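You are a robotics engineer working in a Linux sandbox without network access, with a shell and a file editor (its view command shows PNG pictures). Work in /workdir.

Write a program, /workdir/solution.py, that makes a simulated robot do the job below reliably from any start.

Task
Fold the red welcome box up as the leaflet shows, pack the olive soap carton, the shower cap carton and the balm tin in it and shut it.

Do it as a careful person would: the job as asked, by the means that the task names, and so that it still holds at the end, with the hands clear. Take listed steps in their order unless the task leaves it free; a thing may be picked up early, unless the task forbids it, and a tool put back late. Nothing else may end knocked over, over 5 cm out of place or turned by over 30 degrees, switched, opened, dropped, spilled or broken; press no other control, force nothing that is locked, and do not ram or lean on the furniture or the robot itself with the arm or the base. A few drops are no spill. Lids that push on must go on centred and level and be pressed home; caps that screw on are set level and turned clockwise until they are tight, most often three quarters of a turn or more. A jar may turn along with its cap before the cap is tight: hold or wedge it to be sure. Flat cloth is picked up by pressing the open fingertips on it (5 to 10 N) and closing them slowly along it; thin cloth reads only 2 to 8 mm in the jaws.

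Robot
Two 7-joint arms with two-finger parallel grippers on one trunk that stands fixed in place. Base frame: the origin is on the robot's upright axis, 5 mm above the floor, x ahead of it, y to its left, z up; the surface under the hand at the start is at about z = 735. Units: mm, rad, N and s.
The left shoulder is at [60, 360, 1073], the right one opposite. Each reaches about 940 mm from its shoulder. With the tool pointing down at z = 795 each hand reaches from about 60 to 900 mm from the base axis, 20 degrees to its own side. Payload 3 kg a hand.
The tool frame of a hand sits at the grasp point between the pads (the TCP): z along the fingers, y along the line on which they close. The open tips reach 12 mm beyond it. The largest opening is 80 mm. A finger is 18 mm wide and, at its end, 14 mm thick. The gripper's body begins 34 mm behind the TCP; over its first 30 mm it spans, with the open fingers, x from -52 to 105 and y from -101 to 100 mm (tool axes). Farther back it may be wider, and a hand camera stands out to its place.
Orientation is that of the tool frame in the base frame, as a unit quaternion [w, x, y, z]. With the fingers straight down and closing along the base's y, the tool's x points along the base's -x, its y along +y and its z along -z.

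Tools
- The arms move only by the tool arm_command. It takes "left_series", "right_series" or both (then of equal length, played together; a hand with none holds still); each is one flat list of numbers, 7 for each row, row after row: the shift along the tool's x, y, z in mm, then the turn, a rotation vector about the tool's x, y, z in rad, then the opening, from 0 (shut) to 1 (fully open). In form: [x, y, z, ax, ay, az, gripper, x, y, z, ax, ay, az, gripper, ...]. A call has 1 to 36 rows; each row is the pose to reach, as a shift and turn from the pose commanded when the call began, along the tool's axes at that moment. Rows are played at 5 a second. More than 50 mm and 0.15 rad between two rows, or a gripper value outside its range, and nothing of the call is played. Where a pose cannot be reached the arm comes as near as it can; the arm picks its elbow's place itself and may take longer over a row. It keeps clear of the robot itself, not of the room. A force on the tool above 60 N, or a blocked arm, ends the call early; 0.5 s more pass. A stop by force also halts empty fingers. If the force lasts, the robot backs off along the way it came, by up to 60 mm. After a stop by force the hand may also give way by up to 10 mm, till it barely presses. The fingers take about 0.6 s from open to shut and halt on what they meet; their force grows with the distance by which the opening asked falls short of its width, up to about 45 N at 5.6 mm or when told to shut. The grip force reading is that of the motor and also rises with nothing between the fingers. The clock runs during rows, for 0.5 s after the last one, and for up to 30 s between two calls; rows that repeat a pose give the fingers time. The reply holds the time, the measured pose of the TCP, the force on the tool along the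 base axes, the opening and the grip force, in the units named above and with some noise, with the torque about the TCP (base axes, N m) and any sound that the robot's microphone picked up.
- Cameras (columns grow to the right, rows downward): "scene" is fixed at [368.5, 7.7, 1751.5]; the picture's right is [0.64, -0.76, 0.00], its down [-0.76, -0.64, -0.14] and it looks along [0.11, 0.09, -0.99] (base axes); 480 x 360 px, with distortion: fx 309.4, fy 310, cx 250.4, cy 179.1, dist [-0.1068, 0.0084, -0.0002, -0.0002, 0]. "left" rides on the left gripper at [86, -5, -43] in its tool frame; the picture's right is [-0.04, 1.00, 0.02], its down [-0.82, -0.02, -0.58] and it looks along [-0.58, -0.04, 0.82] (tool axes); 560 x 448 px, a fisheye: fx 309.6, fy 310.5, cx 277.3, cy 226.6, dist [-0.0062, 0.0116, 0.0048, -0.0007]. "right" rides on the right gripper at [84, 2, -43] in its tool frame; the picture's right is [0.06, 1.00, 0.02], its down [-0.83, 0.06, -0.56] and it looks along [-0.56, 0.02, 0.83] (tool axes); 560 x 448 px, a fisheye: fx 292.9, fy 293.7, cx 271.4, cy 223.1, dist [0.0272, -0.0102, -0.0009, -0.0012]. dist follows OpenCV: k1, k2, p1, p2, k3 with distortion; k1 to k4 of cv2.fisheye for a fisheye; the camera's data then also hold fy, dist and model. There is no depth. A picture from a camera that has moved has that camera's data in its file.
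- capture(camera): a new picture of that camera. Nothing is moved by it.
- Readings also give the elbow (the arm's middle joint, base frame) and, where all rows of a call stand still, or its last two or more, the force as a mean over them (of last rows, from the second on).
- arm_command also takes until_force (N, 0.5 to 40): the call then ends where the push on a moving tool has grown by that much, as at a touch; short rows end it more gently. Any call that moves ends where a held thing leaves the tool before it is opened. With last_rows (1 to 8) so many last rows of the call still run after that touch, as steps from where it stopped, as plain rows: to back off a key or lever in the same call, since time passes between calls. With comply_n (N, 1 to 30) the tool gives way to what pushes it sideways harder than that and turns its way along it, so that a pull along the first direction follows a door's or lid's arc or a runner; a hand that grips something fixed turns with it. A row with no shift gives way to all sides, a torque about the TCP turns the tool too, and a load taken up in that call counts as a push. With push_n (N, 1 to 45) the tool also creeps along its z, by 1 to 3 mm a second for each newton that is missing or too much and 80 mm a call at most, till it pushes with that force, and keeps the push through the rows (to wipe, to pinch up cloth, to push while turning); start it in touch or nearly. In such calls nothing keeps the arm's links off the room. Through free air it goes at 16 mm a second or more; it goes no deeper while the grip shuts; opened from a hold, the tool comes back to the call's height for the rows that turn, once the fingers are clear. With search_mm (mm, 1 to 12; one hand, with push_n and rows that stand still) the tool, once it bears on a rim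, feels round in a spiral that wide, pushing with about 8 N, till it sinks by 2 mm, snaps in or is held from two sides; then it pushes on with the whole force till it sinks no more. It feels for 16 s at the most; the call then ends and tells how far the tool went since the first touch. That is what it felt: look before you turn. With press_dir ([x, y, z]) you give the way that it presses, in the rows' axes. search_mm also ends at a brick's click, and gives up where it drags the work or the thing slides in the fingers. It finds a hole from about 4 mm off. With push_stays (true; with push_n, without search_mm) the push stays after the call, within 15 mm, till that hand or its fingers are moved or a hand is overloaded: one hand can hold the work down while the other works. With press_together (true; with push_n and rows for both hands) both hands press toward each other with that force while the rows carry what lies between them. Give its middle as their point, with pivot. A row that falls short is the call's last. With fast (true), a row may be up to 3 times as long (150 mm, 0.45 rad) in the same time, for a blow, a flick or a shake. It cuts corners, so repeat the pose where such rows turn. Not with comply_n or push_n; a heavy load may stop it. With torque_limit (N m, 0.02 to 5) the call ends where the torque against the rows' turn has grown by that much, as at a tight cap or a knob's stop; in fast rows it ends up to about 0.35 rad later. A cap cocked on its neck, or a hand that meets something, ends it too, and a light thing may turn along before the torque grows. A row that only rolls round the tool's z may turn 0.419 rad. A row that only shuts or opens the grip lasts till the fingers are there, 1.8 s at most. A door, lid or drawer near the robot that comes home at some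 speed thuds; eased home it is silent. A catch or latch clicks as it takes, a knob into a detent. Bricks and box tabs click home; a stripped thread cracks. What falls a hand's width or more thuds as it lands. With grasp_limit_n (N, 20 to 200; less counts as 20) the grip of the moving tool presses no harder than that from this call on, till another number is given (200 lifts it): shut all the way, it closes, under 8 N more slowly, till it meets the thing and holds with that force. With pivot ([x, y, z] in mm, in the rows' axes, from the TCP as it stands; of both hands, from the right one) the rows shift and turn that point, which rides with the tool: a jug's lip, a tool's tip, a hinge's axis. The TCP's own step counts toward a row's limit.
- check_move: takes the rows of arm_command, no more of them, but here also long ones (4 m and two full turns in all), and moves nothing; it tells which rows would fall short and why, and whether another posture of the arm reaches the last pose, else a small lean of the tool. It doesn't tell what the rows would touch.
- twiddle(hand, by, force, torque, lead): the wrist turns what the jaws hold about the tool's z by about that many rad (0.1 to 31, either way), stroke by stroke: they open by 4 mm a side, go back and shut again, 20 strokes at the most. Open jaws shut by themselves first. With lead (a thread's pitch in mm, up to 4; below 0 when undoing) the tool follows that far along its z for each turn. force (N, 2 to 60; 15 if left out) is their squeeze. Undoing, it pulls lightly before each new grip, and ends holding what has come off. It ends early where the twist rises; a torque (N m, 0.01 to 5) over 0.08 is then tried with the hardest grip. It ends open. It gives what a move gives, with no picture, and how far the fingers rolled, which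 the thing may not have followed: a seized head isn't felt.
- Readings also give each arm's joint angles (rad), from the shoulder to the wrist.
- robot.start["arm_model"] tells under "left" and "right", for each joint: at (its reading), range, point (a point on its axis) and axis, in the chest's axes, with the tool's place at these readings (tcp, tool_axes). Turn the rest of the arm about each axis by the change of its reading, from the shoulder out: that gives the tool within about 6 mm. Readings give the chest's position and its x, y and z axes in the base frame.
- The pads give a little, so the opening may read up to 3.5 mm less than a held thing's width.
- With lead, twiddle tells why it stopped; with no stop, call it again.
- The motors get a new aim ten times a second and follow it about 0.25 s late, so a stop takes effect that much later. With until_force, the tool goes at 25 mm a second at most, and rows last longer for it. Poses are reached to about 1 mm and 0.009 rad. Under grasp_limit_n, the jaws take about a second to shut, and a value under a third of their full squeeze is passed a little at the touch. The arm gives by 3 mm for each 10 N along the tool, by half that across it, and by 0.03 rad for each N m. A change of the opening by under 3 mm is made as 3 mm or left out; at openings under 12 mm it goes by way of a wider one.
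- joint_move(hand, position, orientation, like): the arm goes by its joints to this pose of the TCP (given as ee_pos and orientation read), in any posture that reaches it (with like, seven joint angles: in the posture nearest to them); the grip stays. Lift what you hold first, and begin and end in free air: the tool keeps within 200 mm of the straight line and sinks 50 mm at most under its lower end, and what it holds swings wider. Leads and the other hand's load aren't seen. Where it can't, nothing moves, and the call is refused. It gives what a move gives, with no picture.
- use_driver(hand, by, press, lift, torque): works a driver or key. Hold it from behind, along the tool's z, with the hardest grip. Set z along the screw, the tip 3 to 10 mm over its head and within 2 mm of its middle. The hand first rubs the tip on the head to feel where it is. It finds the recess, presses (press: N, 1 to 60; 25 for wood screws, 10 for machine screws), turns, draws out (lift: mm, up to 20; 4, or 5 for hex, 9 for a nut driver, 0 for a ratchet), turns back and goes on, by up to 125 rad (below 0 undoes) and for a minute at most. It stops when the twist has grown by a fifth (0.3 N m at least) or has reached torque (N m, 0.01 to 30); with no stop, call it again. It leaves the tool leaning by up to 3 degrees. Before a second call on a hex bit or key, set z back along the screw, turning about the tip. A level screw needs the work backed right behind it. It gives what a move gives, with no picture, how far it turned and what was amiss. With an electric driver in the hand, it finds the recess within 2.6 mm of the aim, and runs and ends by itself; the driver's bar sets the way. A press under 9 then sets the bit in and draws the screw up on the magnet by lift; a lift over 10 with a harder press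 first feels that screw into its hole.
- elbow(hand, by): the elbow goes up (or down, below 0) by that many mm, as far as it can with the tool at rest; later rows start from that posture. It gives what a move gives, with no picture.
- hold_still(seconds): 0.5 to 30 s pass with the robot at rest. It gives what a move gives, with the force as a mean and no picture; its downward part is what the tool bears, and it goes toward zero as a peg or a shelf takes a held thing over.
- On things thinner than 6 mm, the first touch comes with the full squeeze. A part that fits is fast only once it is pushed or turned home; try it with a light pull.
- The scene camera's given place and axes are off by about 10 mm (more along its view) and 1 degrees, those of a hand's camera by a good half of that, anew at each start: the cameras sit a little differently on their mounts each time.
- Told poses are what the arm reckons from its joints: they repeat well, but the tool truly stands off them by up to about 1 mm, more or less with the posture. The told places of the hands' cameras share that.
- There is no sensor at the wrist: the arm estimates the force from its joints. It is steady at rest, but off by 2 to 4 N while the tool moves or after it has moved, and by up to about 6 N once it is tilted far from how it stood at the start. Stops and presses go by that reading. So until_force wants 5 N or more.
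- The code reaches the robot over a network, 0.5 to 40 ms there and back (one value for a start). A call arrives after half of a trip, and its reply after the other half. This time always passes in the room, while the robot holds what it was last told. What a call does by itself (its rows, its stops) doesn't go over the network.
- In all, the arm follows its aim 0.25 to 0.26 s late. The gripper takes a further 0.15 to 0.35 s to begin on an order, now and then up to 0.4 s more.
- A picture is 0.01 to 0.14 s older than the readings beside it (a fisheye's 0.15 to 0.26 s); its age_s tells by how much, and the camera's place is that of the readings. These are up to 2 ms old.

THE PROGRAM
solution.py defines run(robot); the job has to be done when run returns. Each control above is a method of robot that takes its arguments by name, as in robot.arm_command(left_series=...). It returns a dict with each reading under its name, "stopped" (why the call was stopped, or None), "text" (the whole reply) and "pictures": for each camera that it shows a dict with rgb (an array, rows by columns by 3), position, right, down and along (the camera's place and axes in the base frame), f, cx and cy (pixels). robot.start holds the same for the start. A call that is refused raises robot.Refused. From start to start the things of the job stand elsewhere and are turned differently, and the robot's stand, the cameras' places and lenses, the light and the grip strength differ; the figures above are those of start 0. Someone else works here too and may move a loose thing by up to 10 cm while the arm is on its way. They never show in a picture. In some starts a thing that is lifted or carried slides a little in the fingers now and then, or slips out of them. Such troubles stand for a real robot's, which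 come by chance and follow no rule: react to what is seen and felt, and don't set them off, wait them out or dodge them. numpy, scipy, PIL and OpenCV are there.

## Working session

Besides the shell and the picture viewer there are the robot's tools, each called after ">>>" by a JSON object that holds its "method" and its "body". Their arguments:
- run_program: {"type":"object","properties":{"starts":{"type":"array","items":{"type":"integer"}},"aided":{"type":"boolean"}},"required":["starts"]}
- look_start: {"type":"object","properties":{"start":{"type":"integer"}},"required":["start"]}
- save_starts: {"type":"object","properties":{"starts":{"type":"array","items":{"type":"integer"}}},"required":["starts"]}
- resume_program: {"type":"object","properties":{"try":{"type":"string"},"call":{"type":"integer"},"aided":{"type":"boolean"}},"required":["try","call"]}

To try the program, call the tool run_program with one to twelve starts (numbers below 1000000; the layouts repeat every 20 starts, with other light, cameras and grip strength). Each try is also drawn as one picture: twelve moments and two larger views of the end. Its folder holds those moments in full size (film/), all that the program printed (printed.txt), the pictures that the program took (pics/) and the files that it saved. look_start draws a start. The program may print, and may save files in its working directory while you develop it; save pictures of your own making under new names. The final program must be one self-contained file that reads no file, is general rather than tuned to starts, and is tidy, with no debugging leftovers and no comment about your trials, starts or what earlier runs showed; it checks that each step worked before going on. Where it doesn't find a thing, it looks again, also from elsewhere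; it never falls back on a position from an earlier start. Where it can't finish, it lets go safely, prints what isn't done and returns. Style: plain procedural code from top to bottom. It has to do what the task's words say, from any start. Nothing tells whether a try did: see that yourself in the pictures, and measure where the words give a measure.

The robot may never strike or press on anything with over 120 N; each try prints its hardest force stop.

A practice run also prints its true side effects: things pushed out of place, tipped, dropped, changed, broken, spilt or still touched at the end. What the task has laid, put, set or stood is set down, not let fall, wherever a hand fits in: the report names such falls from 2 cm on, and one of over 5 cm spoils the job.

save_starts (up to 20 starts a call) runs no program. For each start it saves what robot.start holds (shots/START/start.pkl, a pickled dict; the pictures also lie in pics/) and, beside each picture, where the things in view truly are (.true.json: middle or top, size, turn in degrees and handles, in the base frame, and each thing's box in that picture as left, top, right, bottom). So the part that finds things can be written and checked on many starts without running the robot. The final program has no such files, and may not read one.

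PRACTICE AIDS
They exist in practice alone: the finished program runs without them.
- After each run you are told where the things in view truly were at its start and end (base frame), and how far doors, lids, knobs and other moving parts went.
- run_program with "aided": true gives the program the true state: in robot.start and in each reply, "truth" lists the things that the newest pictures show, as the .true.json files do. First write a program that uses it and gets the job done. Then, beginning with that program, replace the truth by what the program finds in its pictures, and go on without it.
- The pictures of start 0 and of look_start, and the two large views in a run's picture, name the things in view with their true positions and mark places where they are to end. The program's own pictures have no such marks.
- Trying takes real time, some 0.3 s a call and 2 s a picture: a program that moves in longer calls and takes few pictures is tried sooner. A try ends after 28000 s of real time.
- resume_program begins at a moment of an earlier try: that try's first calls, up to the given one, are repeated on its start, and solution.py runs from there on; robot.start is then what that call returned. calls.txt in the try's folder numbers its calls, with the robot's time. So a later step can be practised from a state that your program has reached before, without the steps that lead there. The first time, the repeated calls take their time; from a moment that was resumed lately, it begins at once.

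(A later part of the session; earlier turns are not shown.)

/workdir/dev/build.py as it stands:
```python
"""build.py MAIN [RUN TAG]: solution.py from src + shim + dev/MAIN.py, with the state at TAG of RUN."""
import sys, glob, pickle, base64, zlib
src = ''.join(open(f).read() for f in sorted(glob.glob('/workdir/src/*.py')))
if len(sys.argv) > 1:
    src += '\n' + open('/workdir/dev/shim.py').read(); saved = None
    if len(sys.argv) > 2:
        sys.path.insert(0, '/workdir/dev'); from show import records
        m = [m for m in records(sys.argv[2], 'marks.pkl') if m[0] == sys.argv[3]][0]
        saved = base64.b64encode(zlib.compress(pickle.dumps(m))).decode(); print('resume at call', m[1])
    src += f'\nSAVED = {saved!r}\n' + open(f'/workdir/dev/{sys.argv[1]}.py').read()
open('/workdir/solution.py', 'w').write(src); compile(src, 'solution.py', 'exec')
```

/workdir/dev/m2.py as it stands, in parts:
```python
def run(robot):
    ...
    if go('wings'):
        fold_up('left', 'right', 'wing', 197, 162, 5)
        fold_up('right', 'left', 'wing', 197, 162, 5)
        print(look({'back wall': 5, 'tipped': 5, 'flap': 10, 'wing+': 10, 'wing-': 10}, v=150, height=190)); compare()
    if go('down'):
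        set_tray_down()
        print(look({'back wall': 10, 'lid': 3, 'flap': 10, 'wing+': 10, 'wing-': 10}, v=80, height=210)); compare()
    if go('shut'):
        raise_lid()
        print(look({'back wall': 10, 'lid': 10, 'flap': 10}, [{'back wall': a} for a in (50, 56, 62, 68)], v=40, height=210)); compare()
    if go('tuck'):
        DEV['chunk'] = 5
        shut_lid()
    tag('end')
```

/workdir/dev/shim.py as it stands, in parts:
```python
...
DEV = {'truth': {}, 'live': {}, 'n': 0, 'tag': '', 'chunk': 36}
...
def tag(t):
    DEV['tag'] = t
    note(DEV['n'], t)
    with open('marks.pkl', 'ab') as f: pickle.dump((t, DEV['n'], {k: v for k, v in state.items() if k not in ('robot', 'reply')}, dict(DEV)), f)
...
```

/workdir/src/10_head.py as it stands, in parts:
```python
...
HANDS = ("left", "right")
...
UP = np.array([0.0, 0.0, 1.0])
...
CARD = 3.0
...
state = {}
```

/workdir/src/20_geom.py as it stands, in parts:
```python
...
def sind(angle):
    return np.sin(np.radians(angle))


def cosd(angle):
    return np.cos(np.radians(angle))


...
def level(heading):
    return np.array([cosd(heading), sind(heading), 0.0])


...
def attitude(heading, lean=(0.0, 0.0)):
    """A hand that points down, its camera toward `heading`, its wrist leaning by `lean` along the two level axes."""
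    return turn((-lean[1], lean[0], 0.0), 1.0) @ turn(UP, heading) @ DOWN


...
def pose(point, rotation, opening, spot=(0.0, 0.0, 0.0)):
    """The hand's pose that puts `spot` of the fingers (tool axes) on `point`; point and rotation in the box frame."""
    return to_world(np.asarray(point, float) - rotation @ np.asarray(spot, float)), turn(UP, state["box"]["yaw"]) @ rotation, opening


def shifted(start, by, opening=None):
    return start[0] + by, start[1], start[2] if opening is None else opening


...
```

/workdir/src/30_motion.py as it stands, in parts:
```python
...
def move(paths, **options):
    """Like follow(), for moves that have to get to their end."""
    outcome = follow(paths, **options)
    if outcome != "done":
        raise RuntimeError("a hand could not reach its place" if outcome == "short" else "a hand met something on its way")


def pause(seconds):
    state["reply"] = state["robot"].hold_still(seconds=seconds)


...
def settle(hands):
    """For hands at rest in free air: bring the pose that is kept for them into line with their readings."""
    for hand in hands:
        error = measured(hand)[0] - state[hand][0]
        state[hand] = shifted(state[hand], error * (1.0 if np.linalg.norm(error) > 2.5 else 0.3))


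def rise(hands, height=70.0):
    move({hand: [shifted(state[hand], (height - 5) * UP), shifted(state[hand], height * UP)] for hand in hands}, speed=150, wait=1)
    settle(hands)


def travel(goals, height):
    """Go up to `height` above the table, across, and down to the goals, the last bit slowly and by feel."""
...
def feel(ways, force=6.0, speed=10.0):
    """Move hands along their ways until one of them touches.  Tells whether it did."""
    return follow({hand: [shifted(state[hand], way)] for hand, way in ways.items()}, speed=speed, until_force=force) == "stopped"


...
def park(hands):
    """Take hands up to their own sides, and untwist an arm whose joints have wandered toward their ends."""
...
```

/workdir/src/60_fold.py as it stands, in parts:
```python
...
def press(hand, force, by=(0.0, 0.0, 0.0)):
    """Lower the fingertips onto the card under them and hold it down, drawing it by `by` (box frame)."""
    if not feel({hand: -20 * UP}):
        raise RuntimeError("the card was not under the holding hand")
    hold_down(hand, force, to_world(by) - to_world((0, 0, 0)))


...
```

```bash
cd /workdir && G=1 python3 dev/show.py 034 shut,tuck | grep -E "[A-Z][A-Z+-][0-9-]|box|STOP|\||==|~"
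```

```text
== shut
263 t509 L(-82.6,296.7,269.8)F(1,-1,0)w80.0 R(-83.9,-285.7,270.7)F(0,0,0)w80.0 box(0,1,0,0) BE+86 BE-86 FW89 WT90 IW90 BW40 W+94 W-94 FL67
265 t516 L(-60.6,204.0,93.7)F(1,0,0)w0.0 R(-86.5,-59.6,89.9)F(0,1,1)w19.9 box(3,-9,1,0) S+90 S-89
267 t519 R(-85.6,-59.5,59.8)F(0,0,2) box(4,-9,1,0) STOP 
268 t521 R(-85.2,-59.2,59.3)F(-1,0,16) box(4,-9,2,0)
270 t529 L(-61.1,-16.9,91.8)F(-1,5,13) r(-85.8,-60.0,58.4)F(-5,-4,15) box(5,-9,2,0) BE+90 BE-90 BW90 LID64 FL57 [R.body~FL:2]
271 t533 l(-60.6,-17.0,91.2)F(-2,6,12) r(-85.5,-60.3,57.6)F(-4,-4,15) [R.body~FL:2 R.f-~S-:-3]
272 t538 L(-60.9,129.2,135.0)F(0,-1,1) r(-84.8,-59.5,57.9)F(-2,-2,16) box(5,-8,2,0) FL58 [R.body~FL:3]
273 t539 R(-86.3,-58.9,91.1)F(0,1,-3) box(5,-9,2,0) BE+88 BE-87 BW45 LID33 FL62
274 t544 L(149.2,39.5,210.2)F(0,1,2)w80.0 R(-149.1,40.2,210.5)F(0,-2,0)w80.0 box(5,-9,3,0)
== tuck
278 t547 L(97.3,119.9,241.3)F(-1,-1,0) R(-134.1,51.0,225.3)F(0,1,0)w65.0 box(0,1,0,0)
284 t556 R(0.2,87.7,174.2)F(0,0,1) box(0,0,0,0) LID34 FL67
285 t557 R(0.1,56.5,170.5)F(0,0,0) box(0,-2,0,0) BW49 LID42 FL71
286 t559 R(0.5,28.3,160.3)F(0,0,2) box(0,-4,0,0) BW52 LID49 FL78
287 t561 R(0.0,1.9,145.7)F(0,1,2) box(-1,-1,0,0) BW57 LID57 FL82
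288 t562 R(-0.0,-19.9,128.1)F(0,0,4) box(-1,-2,0,-1) BE+89 BE-90 LID60 W-93 FL98
290 t566 L(-1.2,130.8,61.3)F(-1,2,1) box(-1,0,0,0) BW62
292 t568 L(-0.4,95.8,40.6)F(1,5,-1) box(-1,-3,0,0) BE+88 BE-88 LID58 FL103
293 t569 L(-1.1,81.4,40.0)F(1,5,-3) box(0,-18,0,0) LID55 FL125
294 t571 L(-0.6,79.0,41.7)F(0,3,1) R(-0.7,-26.2,108.5)F(-1,0,3) box(-1,-22,-1,0) BW61 FL136
295 t572 L(-0.5,77.5,41.4)F(1,2,0) R(-0.3,-30.2,91.8)F(-1,0,1) box(-1,-28,0,0) BW55 LID41 FL96 [L.block~LID:4 R.body~FL:-0]
296 t574 L(-1.4,77.3,41.8)F(1,2,0) R(0.1,-33.7,76.6)F(0,1,4) box(-1,-34,0,0) BW45 LID54 FL106 [L.block~LID:8 R.body~FL:-1]
297 t575 L(-1.3,77.2,41.9)F(1,2,0) R(-0.5,-34.9,73.6)F(1,0,3) box(-1,-35,0,0) BW42 LID58 FL108 [R.body~LID:5 R.body~FL:-1]
298 t576 L(-1.3,77.4,41.9)F(1,2,0) R(0.1,-41.2,68.3)F(1,0,4) box(0,-37,-1,1) BW39 LID65 FL113 [R.body~LID:5 R.body~FL:-4]
299 t578 L(-1.2,76.4,40.7)F(0,3,0) R(0.1,-43.8,62.6)F(0,-1,4) box(0,-42,0,6) BW38 LID64 FL142 [L.block~LID:3 R.body~FL:-8 L.block~R.body:17]
300 t579 L(-0.7,76.7,41.9)F(0,4,0) R(0.2,-45.3,56.2)F(-1,-4,3) box(1,-43,0,0) LID54 FL172 [L.block~LID:3 L.block~FL:7 R.body~LID:2 R.body~FL:-3 L.block~R.body:9]
301 t581 l(2.2,84.9,43.1)F(0,20,1) R(2.3,-32.3,56.8)F(0,-24,2) box(4,-36,0,0) BW40 LID48 [L.block~LID:0 L.block~FL:5 R.body~LID:3 R.body~FL:-3 L.block~R.body:7]
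302 t583 l(2.3,85.7,41.3)F(1,22,-2) R(3.0,-30.2,52.7)F(0,-24,7) box(5,-31,0,2) LID54 [L.block~LID:1 L.block~FL:6 R.body~LID:3 R.body~FL:-3 L.block~R.body:7]
303 t591 l(2.1,85.6,41.3)F(1,22,-3) r(2.8,-30.3,52.6)F(-1,-24,7) [L.block~LID:1 L.block~FL:5 R.body~LID:3 R.body~FL:-3 L.block~R.body:7]
304 t592 R(-0.1,-22.4,107.6)F(-1,-3,-1) box(4,-79,1,9) BE+87 BE-86 BW35 LID20 [L.body~LID:-29 L.body~W+:-21 L.body~W-:-21 L.body~FL:-29 L.f+~LID:-4 L.f-~LID:-3 L.block~R.body:4] | right hand SHORT: row 3 (row 3: the arm would meet the other arm; short by 7.0 mm and 0.0 rad)
```

```bash
cd /workdir && cat > src/80_shut.py <<'E'


# ---------------------------------------------------------------- shutting

def rising(angle):
    """The direction that rises by `angle` from the way in which the flat lid lay."""
    return np.array([0.0, cosd(angle), sind(angle)])


def lid_end(u, wall, lid):
    return np.array([u, 66.6, CARD / 2]) + 51 * rising(wall) + 123 * rising(wall + lid)


def behind_lid(wall, lid, inset=14.0):
    """The left hand's front finger against the lid's outer face, `inset` from its end."""
    corner = lid_end(-28, wall, lid) + rising(wall + lid - 90) * CARD / 2 - inset * rising(max(wall + lid, 62))
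    return pose(corner, attitude(0, (0, 42)), 66, (0, 46, 0))


def astride_hinge(lid):
    """The left hand with one finger behind the upright back wall and the other on the lid."""
    return pose((-28, 68.5, 42), attitude(0, (0, 99 - lid)), 66, (0, -33, 0))


def before_flap(lid, flap):
    """The right hand's fingertips on the outer face of the flap."""
    slope = 90 + lid + flap
    corner = lid_end(14, 90, lid) + 26 * rising(slope) + rising(slope - 90) * CARD / 2
    return pose(corner, attitude(-90, (0, np.interp(flap, [60, 100], [-32, -25]))), 78, (-8.5, 0, 0))


def backward(distance):
    return distance * level(state["box"]["yaw"] + 90)


def raise_lid():
    """Hold the front wall down by its corner, push the back wall upright and bring the lid over."""
    wall, lid = state["box"]["back wall"], state["box"]["lid"]
    park(HANDS)
    holder = pose((-86, -65, 64), attitude(-90, (0, -45)), 0, (8.5, 0, 0))
    travel({"right": holder, "left": shifted(behind_lid(wall, lid), backward(90))}, 230)
    press("right", 20)
    move({"left": [behind_lid(*angles) for angles in np.linspace((wall, lid), (90, max(18, lid)), 8)]}, speed=70, wait=10)
    angles = np.linspace(max(18, lid), 52, 6)
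    move({"left": [behind_lid(90, angle, inset) for angle, inset in zip(angles, np.linspace(14, 48, 6))] + [astride_hinge(60)]}, speed=40, wait=3)
    move({"right": [holder, shifted(holder, backward(-45) + 25 * UP)]}, speed=80, wait=1)
    settle(["right"])


def tuck_flap():
    """Bend the flap in, lower the lid till the flap is behind the front wall, and press it home."""
    move({"right": [shifted(before_flap(60, 45), backward(-25))]})
    move({"right": [before_flap(60, flap) for flap in range(45, 106, 10)]}, speed=30)
    angles = np.linspace(60, 75, 6)
    move({"left": [astride_hinge(angle) for angle in angles], "right": [before_flap(angle, min(110, 178 - angle)) for angle in angles]}, speed=15)
    move({"right": [shifted(state["right"], backward(-90) + 40 * UP)]}, speed=80)
    move({"left": [astride_hinge(angle) for angle in (80, 85, 91)]}, speed=15, spin=10)
    pause(6)
    move({"left": [shifted(state["left"], backward(10) + 10 * UP), shifted(state["left"], backward(150) + 150 * UP)]}, speed=100)
    state["box"].update({"back wall": 88.0, "lid": 91.0, "flap": 90.0})


def press_lid():
    travel({"right": pose((0, -54, 64), attitude(-90), 60)}, 110)
    feel({"right": -16 * UP}, 12, 6)
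    pause(8)
    rise(["right"])
E
python3 - <<'E'
p='/workdir/dev/m2.py'; s=open(p).read()
a=s.index("        raise_lid()"); b=s.index("    tag('end')")
s=s[:a]+"""        DEV['chunk'] = 7
        raise_lid()
    if go('tuck'):
        DEV['chunk'] = 5
        tuck_flap(); DEV['chunk'] = 36
        press_lid(); pause(10)
"""+s[b:]
open(p,'w').write(s)
E
python3 dev/build.py m2 032 shut
```

```text
resume at call 262
```

>>> {"method": "resume_program", "body": {"try": "032_start18", "call": 262, "aided": true}}

```text
start 18: the program ran to its end; ended at 602 s after 45 calls; force stops 0; side effects: none; picture: runs/035_start18/film.png
truly, at the start (base frame, mm): red welcome box middle [567.0, 247.0, 741.0], turned 164.0 degrees; olive soap carton middle [529.0, -200.0, 753.0], turned 131.0 degrees; red welcome box inside top [567.0, 245.0, 742.0], turned 164.0 degrees; shower cap carton middle [634.0, -197.0, 752.0], turned -31.0 degrees; balm tin middle [459.0, -164.0, 751.0], turned 43.0 degrees; red welcome box front wall middle [593.0, 336.0, 741.0], turned to -0.0 degrees (shut 90.0, open 0.0); red welcome box wall top middle [601.0, 363.0, 741.0], turned to -0.0 degrees (shut 90.0, open 0.0); red welcome box right side middle [460.0, 278.0, 741.0], turned to -0.0 degrees (shut 90.0, open 0.0); red welcome box right front ear middle [485.0, 367.0, 741.0], turned to -0.0 degrees (shut 90.0, open 0.0); red welcome box inner wall middle [609.0, 391.0, 741.0], turned to -0.0 degrees (shut 90.0, open 0.0); toiletries tray middle [549.0, -189.0, 745.0], turned 72.0 degrees; red welcome box back wall middle [542.0, 158.0, 741.0], turned to -0.0 degrees (shut 90.0, open 0.0); fire extinguisher middle [804.0, -422.0, 908.0], turned -177.0 degrees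; red welcome box right back ear middle [434.0, 190.0, 741.0], turned to 0.0 degrees (shut 90.0, open 0.0); red welcome box left side middle [675.0, 216.0, 741.0], turned to -0.0 degrees (shut 90.0, open 0.0); red welcome box left front ear middle [701.0, 305.0, 741.0], turned to -0.0 degrees (shut 90.0, open 0.0)
truly, at the end (base frame, mm): red welcome box middle [576.0, 63.0, 741.0], turned 0.0 degrees; olive soap carton middle [529.0, -200.0, 753.0], turned 131.0 degrees; red welcome box inside top [576.0, 64.0, 742.0], turned 0.0 degrees; shower cap carton middle [634.0, -197.0, 752.0], turned -31.0 degrees; balm tin middle [459.0, -164.0, 751.0], turned 43.0 degrees; red welcome box wall top middle [576.0, -1.0, 792.0], turned to 89.9 degrees (shut 90.0, open 0.0); red welcome box lid middle [576.0, 70.0, 789.0], turned to 94.7 degrees (shut 90.0, open 0.0); red welcome box inner wall middle [576.0, 3.0, 766.0], turned to 89.6 degrees (shut 90.0, open 0.0); red welcome box lid flap middle [576.0, 7.0, 765.0], turned to 84.7 degrees (shut 90.0, open 0.0); red welcome box front wall middle [576.0, -4.0, 766.0], turned to 89.5 degrees (shut 90.0, open 0.0); red welcome box left lid wing middle [495.0, 67.0, 770.0], turned to 93.7 degrees (shut 90.0, open 0.0); red welcome box right lid wing middle [656.0, 68.0, 770.0], turned to 93.6 degrees (shut 90.0, open 0.0); red welcome box left side middle [489.0, 62.0, 766.0], turned to 89.8 degrees (shut 90.0, open 0.0); red welcome box right side middle [662.0, 63.0, 766.0], turned to 90.0 degrees (shut 90.0, open 0.0); red welcome box back wall middle [575.0, 130.0, 766.0], turned to 87.7 degrees (shut 90.0, open 0.0); red welcome box left back ear middle [517.0, 126.0, 766.0], turned to 89.5 degrees (shut 90.0, open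 0.0)
truly, parts that move: red welcome box front wall turns from 90 (shut) to 0 (open) degrees: -0 at the start, -0 to 89.9 on the way, 89.5 at the end; red welcome box wall top turns from 90 (shut) to 0 (open) degrees: -0 at the start, -0 to 89.9 on the way, 89.9 at the end; red welcome box right side turns from 90 (shut) to 0 (open) degrees: -0 at the start, -0 to 90.1 on the way, 90 at the end; red welcome box right front ear turns from 90 (shut) to 0 (open) degrees: -0 at the start, -0 to -0 on the way, -0 at the end; red welcome box inner wall turns from 90 (shut) to 0 (open) degrees: -0 at the start, -0 to 89.7 on the way, 89.6 at the end; red welcome box back wall turns from 90 (shut) to 0 (open) degrees: -0 at the start, -0 to 90.5 on the way, 87.7 at the end; red welcome box right back ear turns from 90 (shut) to 0 (open) degrees: 0 at the start, 0 to 90 on the way, 89.5 at the end; red welcome box left side turns from 90 (shut) to 0 (open) degrees: -0 at the start, -0 to 89.8 on the way, 89.8 at the end
```

```bash
cd /workdir && G=1 python3 dev/show.py 035 shut,tuck | grep -E "[A-Z][A-Z+-][0-9-]|box|STOP|\||==|~"
```

```text
== shut
263 t505 L(99.3,127.9,269.5)F(2,0,0)w80.0 R(-134.3,2.8,270.3)F(0,-1,0)w80.0 box(0,7,0,8) S+90 S-89 BE+86 BE-86 WT90 IW90 BW40 W+94 W-94 FL67
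264 t507 L(28.4,193.6,270.0)F(0,1,2) R(-114.6,-109.8,270.1)F(0,-1,0) box(0,1,0,0) FW89
274 t528 R(-86.4,-59.2,60.7)F(0,0,1) STOP 
275 t530 R(-85.5,-59.0,60.2)F(-4,-1,18) box(1,2,0,0)
277 t534 L(-27.3,230.0,69.7)F(2,0,1) r(-85.5,-59.1,60.0)F(-3,-1,21) [L.body~FL:7]
278 t536 L(-27.5,154.9,120.8)F(0,3,2) r(-85.4,-59.1,60.0)F(-3,-1,21) BE+88 BE-88 BW70 LID3
279 t538 L(-26.9,70.2,126.7)F(1,3,2) r(-85.3,-59.4,59.9)F(-3,-1,22) box(1,1,0,0) BE+90 BE-90 BW90 LID17
282 t543 L(-27.1,48.6,92.8)F(2,2,1) r(-85.1,-59.0,59.9)F(-3,-1,22) box(1,2,0,0) LID38
283 t545 L(-26.9,45.1,63.6)F(1,-1,1) r(-85.0,-59.3,59.9)F(0,0,18) box(1,1,0,0) LID58
285 t547 R(-85.8,-104.1,86.5)F(0,2,0) box(1,0,0,0)
== tuck
288 t552 R(14.1,-60.2,87.6)F(1,-3,1) box(1,2,0,0) LID59 FL91
289 t552 R(13.7,-56.4,85.3)F(1,-3,1) FL100
290 t554 L(-26.5,43.5,61.7)F(1,2,2) R(13.7,-56.7,76.8)F(-1,-3,0) box(2,2,0,0) LID64 FL103 [L.body~R.block:23]
291 t555 L(-26.4,42.1,59.0)F(-2,2,2) R(14.0,-59.2,67.2)F(0,-3,2) box(2,3,0,0) LID69 FL101 [L.body~R.block:17]
292 t557 L(-27.0,40.7,56.9)F(0,1,2) R(14.0,-61.7,56.5)F(0,0,2) box(2,2,0,0) LID75 FL98 [L.body~R.block:12]
293 t558 L(-26.5,39.7,56.0)F(-1,4,3) R(14.2,-62.9,55.7)F(-1,1,4) box(2,1,0,0) BW90 LID76 [L.body~R.block:10]
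294 t560 R(13.3,-126.6,83.7)F(1,1,0) box(2,-1,0,0) BW88 LID78 FL96
296 t562 L(-26.8,37.9,51.6)F(-1,1,2) box(2,-3,0,0) LID88 FL91
297 t564 L(-26.8,37.0,46.8)F(-1,2,0) LID95 FL85
304 t581 R(-0.2,-53.4,55.0)F(-1,-1,2) STOP 
```

```bash
cd /workdir && ls . src dev && wc -l src/* dev/* && cat src/10_head.py src/20_geom.py src/30_motion.py
```

```text
.:
dev
pics
runs
shots
solution.py
src
start0
tmp

dev:
arm.py
build.py
e1.py
e2.py
e3.py
e4.py
e5.py
e5b.py
e6.py
e7.py
e8.py
e8b.py
geo.py
joints.py
lib0.py
m1.py
m2.py
maps.py
shim.py
show.py
t1.py
t2.py
v.py
vis0.py
x1.py

src:
10_head.py
20_geom.py
30_motion.py
40_see.py
50_place.py
60_fold.py
80_shut.py
   91 src/10_head.py
   79 src/20_geom.py
  152 src/30_motion.py
  218 src/40_see.py
   99 src/50_place.py
  233 src/60_fold.py
   67 src/80_shut.py
   17 dev/arm.py
   11 dev/build.py
   26 dev/e1.py
   35 dev/e2.py
   35 dev/e3.py
   29 dev/e4.py
   33 dev/e5.py
   34 dev/e5b.py
   30 dev/e6.py
   30 dev/e7.py
   38 dev/e8.py
   40 dev/e8b.py
   47 dev/geo.py
   10 dev/joints.py
  116 dev/lib0.py
   20 dev/m1.py
   40 dev/m2.py
   22 dev/maps.py
   69 dev/shim.py
   39 dev/show.py
   13 dev/t1.py
   10 dev/t2.py
   25 dev/v.py
   23 dev/vis0.py
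   12 dev/x1.py
 1743 total
"""Fold the red welcome box as its leaflet shows, pack the three toiletries in it and shut it.

Lengths are in mm, angles in degrees and forces in N.  The box frame has its origin on the table
under the middle of the base; u runs toward the box's right side, v toward the lid and z up.
A hand's pose is (middle of the fingertips, rotation matrix, opening).
"""
import re

import cv2
import numpy as np
from scipy import ndimage
from scipy.optimize import least_squares
from scipy.spatial.transform import Rotation

HANDS = ("left", "right")
SIDE = {"left": 1, "right": -1}
SHOULDER = {"left": np.array([60.0, 360.0]), "right": np.array([60.0, -360.0])}
MID_HEADING = {"left": 110.0, "right": 260.0}
DOWN = np.diag([1.0, -1.0, -1.0])
UP = np.array([0.0, 0.0, 1.0])
TIP = 12.0
CARD = 3.0
BITE = 4.5
WORK_YAW = 55.0
CELL = 4.0
MAP_X = np.arange(100.0, 1050.0, CELL)
MAP_Y = np.arange(-500.0, 800.0, CELL)


def mirrored(outline):
    return [(-u, v) for u, v in outline[::-1]]


def symmetric(half):
    return half + mirrored(half)


def clear(points, room):
    return [(u, v, room, -np.inf) for u, v in points]


def backed(points, depth):
    return [(u, v, -np.inf, depth) for u, v in points]


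SIDE_WALL = [(86.5, -63.1), (137.7, -63.1), (137.7, 63.1), (86.5, 63.1)]
FRONT_EAR = [(89.5, -123.1), (126.2, -123.1), (136.2, -103.1), (136.2, -63.1), (89.5, -63.1)]
BACK_EAR = [(89.5, 63.1), (136.2, 63.1), (136.2, 101.1), (126.2, 121.1), (89.5, 121.1)]
WING = [(82.3, 125.0), (96.3, 132.5), (106.3, 141.5), (116.3, 155.5), (126.3, 174.5), (126.3, 220.5), (82.3, 235.5)]

# name: (parent, a point of the crease, the way from the crease into the panel, outline in the flat blank)
PANELS = {
    "base": (None, (0, 0), (0, 0), symmetric([(86.5, -66.6), (86.5, 66.6)])),
    "side+": ("base", (86.5, 0), (1, 0), SIDE_WALL),
    "side-": ("base", (-86.5, 0), (-1, 0), mirrored(SIDE_WALL)),
    "front ear+": ("side+", (0, -63.1), (0, -1), FRONT_EAR),
    "front ear-": ("side-", (0, -63.1), (0, -1), mirrored(FRONT_EAR)),
    "back ear+": ("side+", (0, 63.1), (0, 1), BACK_EAR),
    "back ear-": ("side-", (0, 63.1), (0, 1), mirrored(BACK_EAR)),
    "front wall": ("base", (0, -66.6), (0, -1), symmetric([(87.5, -117.6), (87.5, -66.6)])),
    "wall top": ("front wall", (0, -117.6), (0, -1), symmetric([(87.5, -124.4), (87.5, -117.6)])),
    "inner wall": ("wall top", (0, -124.4), (0, -1), symmetric([(81.0, -174.0), (83.7, -124.4)])),
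    "back wall": ("base", (0, 66.6), (0, 1), symmetric([(87.5, 66.6), (87.5, 117.5)])),
    "lid": ("back wall", (0, 117.5), (0, 1), symmetric([(83.8, 117.5), (83.8, 240.6)])),
    "wing+": ("lid", (82.3, 0), (1, 0), WING),
    "wing-": ("lid", (-82.3, 0), (-1, 0), mirrored(WING)),
    "flap": ("lid", (0, 240.6), (0, 1), symmetric([(78.0, 240.6), (66.0, 285.5)])),
}
MARK = {1: "+", -1: "-"}

FLAT_RIM = symmetric([(30, -176), (86, -176), (134, -123), (138, -60), (138, 0), (138, 60), (134, 121), (126, 220), (66, 286)])
LID_RIM = symmetric([(88, 20), (88, 117), (126, 220), (66, 286)])
FLAT_NEEDS = clear(FLAT_RIM, 30) + backed([(0, 55)], 55)

# job: (the box's turns, the best first; where it needs room and table; where the wrists get to)
STATIONS = {
    "walls": ((65, 55, 75, 85), FLAT_NEEDS + clear([(-175, 0), (175, 0)], 20) + clear([(250, 70), (220, -90)], 0) + backed(symmetric([(60, 25)]), 25),
              {"left": [(150, 0), (140, 75), (110, -110)], "right": [(-150, 0), (-140, -75), (-110, 110), (-94, 0)]}),
    "front": ((15, -10, 0, 25, 35, 45), clear(LID_RIM + symmetric([(88, -176), (88, -90)]) + [(-45, -270), (-20, -225)], 25) + clear([(195, 60)], 0) + backed([(0, 55), (-87, -66)], 60),
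              {"left": [(86, 123), (86, -170)], "right": [(0, -228), (30, -60)]}),
    "back": ((5, -10, 15, 25, 35), clear(LID_RIM + symmetric([(88, -70)]), 25) + clear([(195, -60), (195, 150)], 0) + backed([(-40, 66), (0, 180)], 50),
             {"left": [(86, -170), (86, 280), (0, 400), (0, 136)], "right": [(-150, 80)]}),
    "wings": ((70, 60, 80, 50), clear(LID_RIM + symmetric([(88, -50), (170, 197)]), 20) + clear([(245, 267), (215, 107)], 0) + backed(symmetric([(46, 230)]), 25),
              {"left": [(150, 197), (84, 197), (0, 350)], "right": [(-150, 197), (-84, 197)]}),
    "lid": ((10, -10, 0, 20, 30, 40), clear(LID_RIM + symmetric([(88, -70)]), 25) + clear([(-25, -200), (130, 0)], 5) + backed([(0, 0), (0, 150)], 60) + backed([(-87, -66)], 10),
            {"left": [(25, 330), (25, -28), (0, 350)], "right": [(55, 0), (-25, -240)]}),
}

state = {}


# ---------------------------------------------------------------- geometry

def sind(angle):
    return np.sin(np.radians(angle))


def cosd(angle):
    return np.cos(np.radians(angle))


def wrap(angle, middle=0.0):
    return (angle - middle + 180.0) % 360.0 - 180.0 + middle


def bearing(way):
    return np.degrees(np.arctan2(way[1], way[0]))


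def level(heading):
    return np.array([cosd(heading), sind(heading), 0.0])


def turn(axis, angle):
    return cv2.Rodrigues(np.asarray(axis, float) * np.radians(angle))[0]


def attitude(heading, lean=(0.0, 0.0)):
    """A hand that points down, its camera toward `heading`, its wrist leaning by `lean` along the two level axes."""
    return turn((-lean[1], lean[0], 0.0), 1.0) @ turn(UP, heading) @ DOWN


def heading_and_lean(hand, rotation):
    """The inverse of attitude(), with the heading in the range that this hand's wrist can turn through."""
    wrist = -rotation[:, 2]
    sideways = np.hypot(wrist[0], wrist[1])
    lean = wrist[:2] / max(sideways, 1e-9) * np.degrees(np.arctan2(sideways, wrist[2]))
    upright = turn((lean[1], -lean[0], 0.0), 1.0) @ rotation
    return np.array([wrap(bearing(upright[:, 0]), MID_HEADING[hand]), lean[0], lean[1]])


def to_world(point, box=None):
    box = box or state["box"]
    return np.asarray(point, float) @ turn(UP, box["yaw"]).T + [box["x"], box["y"], box["z"]]


def to_box(point):
    box = state["box"]
    return (np.asarray(point, float) - [box["x"], box["y"], box["z"]]) @ turn(UP, box["yaw"])


def pose(point, rotation, opening, spot=(0.0, 0.0, 0.0)):
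    """The hand's pose that puts `spot` of the fingers (tool axes) on `point`; point and rotation in the box frame."""
    return to_world(np.asarray(point, float) - rotation @ np.asarray(spot, float)), turn(UP, state["box"]["yaw"]) @ rotation, opening


def shifted(start, by, opening=None):
    return start[0] + by, start[1], start[2] if opening is None else opening


def panel_frames(box):
    """For each panel the rotation and shift that take it from the flat blank (mid-card at z = 0) into the world."""
    rotation = turn(UP, box["yaw"]) @ turn((-1, 0, 0), box["tipped"])
    pivot = np.array([0.0, 66.6, 0.0])
    frames = {"base": (rotation, to_world(pivot + UP * CARD / 2, box) - rotation @ pivot)}
    for name, (parent, crease, way, _) in PANELS.items():
        if parent:
            rotation, shift = frames[parent]
            folded = rotation @ turn((way[1], -way[0], 0), box[name])
            point = np.array([crease[0], crease[1], 0.0])
            frames[name] = (folded, shift + (rotation - folded) @ point)
    return frames


def panel_point(name, u, v, above=0.0):
    """Where a point of the flat blank is now, in the box frame."""
    rotation, shift = panel_frames(state["box"])[name]
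    return to_box(rotation @ np.array([u, v, above]) + shift)


# ---------------------------------------------------------------- moving

def measured(hand):
    reply = state["reply"]
    w, x, y, z = reply[hand + "_orientation"]
    rotation = Rotation.from_quat([x, y, z, w]).as_matrix()
    return np.array(reply[hand + "_ee_pos"]) + TIP * rotation[:, 2], rotation, reply[hand + "_gripper_width"]


def force_on(hand):
    return np.array(state["reply"][hand + "_contact_force"])


def send(rows, **options):
    """Play poses (per hand, equally many) as rows.  Tells how it ended: "done", "stopped" or "short".

    Card that folds away between the jaws ends a call as a lost thing would, so the rows go on after such a stop.
    """
    first = 0
    while first < len(next(iter(rows.values()))):
        series = {}
        for hand, poses in rows.items():
            tip, axes, _ = state[hand]
            numbers = []
            for point, rotation, opening in poses[first:first + 36]:
                numbers += list(axes.T @ (point - TIP * rotation[:, 2] - tip + TIP * axes[:, 2]))
                numbers += list(Rotation.from_matrix(axes.T @ rotation).as_rotvec())
                numbers.append(np.clip(opening / 80.0, 0.0, 1.0))
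            series[hand + "_series"] = [float(number) for number in numbers]
        reply = state["reply"] = state["robot"].arm_command(**series, **options)
        state["clicks"] += reply["text"].count("click")
        short = [hand for hand in rows if hand + " hand out of reach" in reply["text"]]
        for hand, poses in rows.items():
            begin, end = state[hand], poses[first:first + 36][-1]
            if hand in short or "now the measured one" in reply["text"]:
                state[hand] = measured(hand)[:2] + (end[2],)
            elif reply["stopped"]:
                state[hand] = nearest_on_path([begin] + poses[first:first + 36], measured(hand)[0])
            else:
                state[hand] = end
        if "left the tool" in (reply["stopped"] or ""):
            first += int(re.search(r"row (\d+)", reply["stopped"]).group(1))
        elif reply["stopped"] or short:
            return "stopped" if reply["stopped"] else "short"
        else:
            first += 36
    return "done"


def nearest_on_path(poses, point):
    feet = []
    for begin, end in zip(poses, poses[1:]):
        way = end[0] - begin[0]
        feet.append((begin[0] + way * np.clip((point - begin[0]) @ way / max(way @ way, 1e-9), 0, 1), end[1], end[2]))
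    return min(feet, key=lambda foot: np.linalg.norm(foot[0] - point))


def follow(paths, speed=200.0, spin=38.0, wait=0, **options):
    """Lead the hands through their waypoints together, at `speed` mm/s and `spin` degrees/s at most."""
    rows = {hand: [] for hand in paths}
    last = {hand: state[hand] for hand in paths}
    for index in range(max(len(path) for path in paths.values())):
        goal = {hand: path[min(index, len(path) - 1)] for hand, path in paths.items()}
        begin = {hand: heading_and_lean(hand, last[hand][1]) for hand in paths}
        change = {hand: heading_and_lean(hand, goal[hand][1]) - begin[hand] for hand in paths}
        seconds = max(max(np.linalg.norm(goal[hand][0] - last[hand][0]) / speed, np.linalg.norm(change[hand]) / spin) for hand in paths)
        steps = max(1, int(np.ceil(5 * seconds - 0.05)))
        for hand in paths:
            for part in np.arange(1, steps + 1) / steps:
                angles = begin[hand] + part * change[hand]
                rows[hand].append((last[hand][0] + part * (goal[hand][0] - last[hand][0]), attitude(angles[0], angles[1:]), goal[hand][2]))
        last = goal
    return send({hand: poses + poses[-1:] * wait for hand, poses in rows.items()}, **options)


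def move(paths, **options):
    """Like follow(), for moves that have to get to their end."""
    outcome = follow(paths, **options)
    if outcome != "done":
        raise RuntimeError("a hand could not reach its place" if outcome == "short" else "a hand met something on its way")


def pause(seconds):
    state["reply"] = state["robot"].hold_still(seconds=seconds)


def set_jaws(hand, opening, **options):
    follow({hand: [shifted(state[hand], 0.0, opening)]}, wait=2, **options)
    return measured(hand)[2]


def settle(hands):
    """For hands at rest in free air: bring the pose that is kept for them into line with their readings."""
    for hand in hands:
        error = measured(hand)[0] - state[hand][0]
        state[hand] = shifted(state[hand], error * (1.0 if np.linalg.norm(error) > 2.5 else 0.3))


def rise(hands, height=70.0):
    move({hand: [shifted(state[hand], (height - 5) * UP), shifted(state[hand], height * UP)] for hand in hands}, speed=150, wait=1)
    settle(hands)


def travel(goals, height):
    """Go up to `height` above the table, across, and down to the goals, the last bit slowly and by feel."""
    across, down = {}, {}
    for hand, goal in goals.items():
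        top = max(state["box"]["z"] + height, goal[0][2])
        across[hand] = [shifted(state[hand], UP * max(0.0, top - state[hand][0][2])), shifted(goal, UP * (top - goal[0][2]))]
        if top > goal[0][2]:
            across[hand].append(shifted(goal, UP * min(20.0, top - goal[0][2])))
            down[hand] = [goal]
    move(across, wait=1)
    settle(goals)
    if down:
        move(down, speed=25, until_force=15)


def feel(ways, force=6.0, speed=10.0):
    """Move hands along their ways until one of them touches.  Tells whether it did."""
    return follow({hand: [shifted(state[hand], way)] for hand, way in ways.items()}, speed=speed, until_force=force) == "stopped"


def push_down(hand, force):
    """Go down, step by step, till the hand bears on something with this force."""
    for _ in range(10):
        missing = force - force_on(hand)[2]
        if missing < 2 or follow({hand: [shifted(state[hand], -min(8.0, 1 + 0.45 * missing) * UP)]}, speed=20, wait=1) != "done":
            break


def park(hands):
    """Take hands up to their own sides, and untwist an arm whose joints have wandered toward their ends."""
    travel({hand: (np.array([490.0, 70 + 290 * SIDE[hand], state["box"]["z"] + 270]), attitude(180), 80) for hand in hands}, 270)
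    for hand in hands:
        if np.abs(state["reply"][hand + "_joint angles"])[[0, 2, 4]].max() > 1.0:
            try:
                state["reply"] = state["robot"].joint_move(hand=hand, position=(state[hand][0] + TIP * UP).tolist(),
                                                           orientation=[0.0, 0.0, 1.0, 0.0], like=[0.0, -0.1, 0.0, 2.3, 0.0, 0.9, 0.0])
                state[hand] = measured(hand)
            except state["robot"].Refused:
                print("The", hand, "arm could not be untwisted.")


def hold_down(hand, force, by=np.zeros(3)):
    """Press on what the fingertips touch, shifting them by `by`, and keep pressing."""
    for _ in range(2):
        down = [float(number) for number in state[hand][1].T @ -UP]
        follow({hand: [shifted(state[hand], by)]}, speed=10.0, wait=5, push_n=force, push_stays=True, press_dir=down)
        by = 0.17 * force_on(hand) * [1, 1, 0]
```

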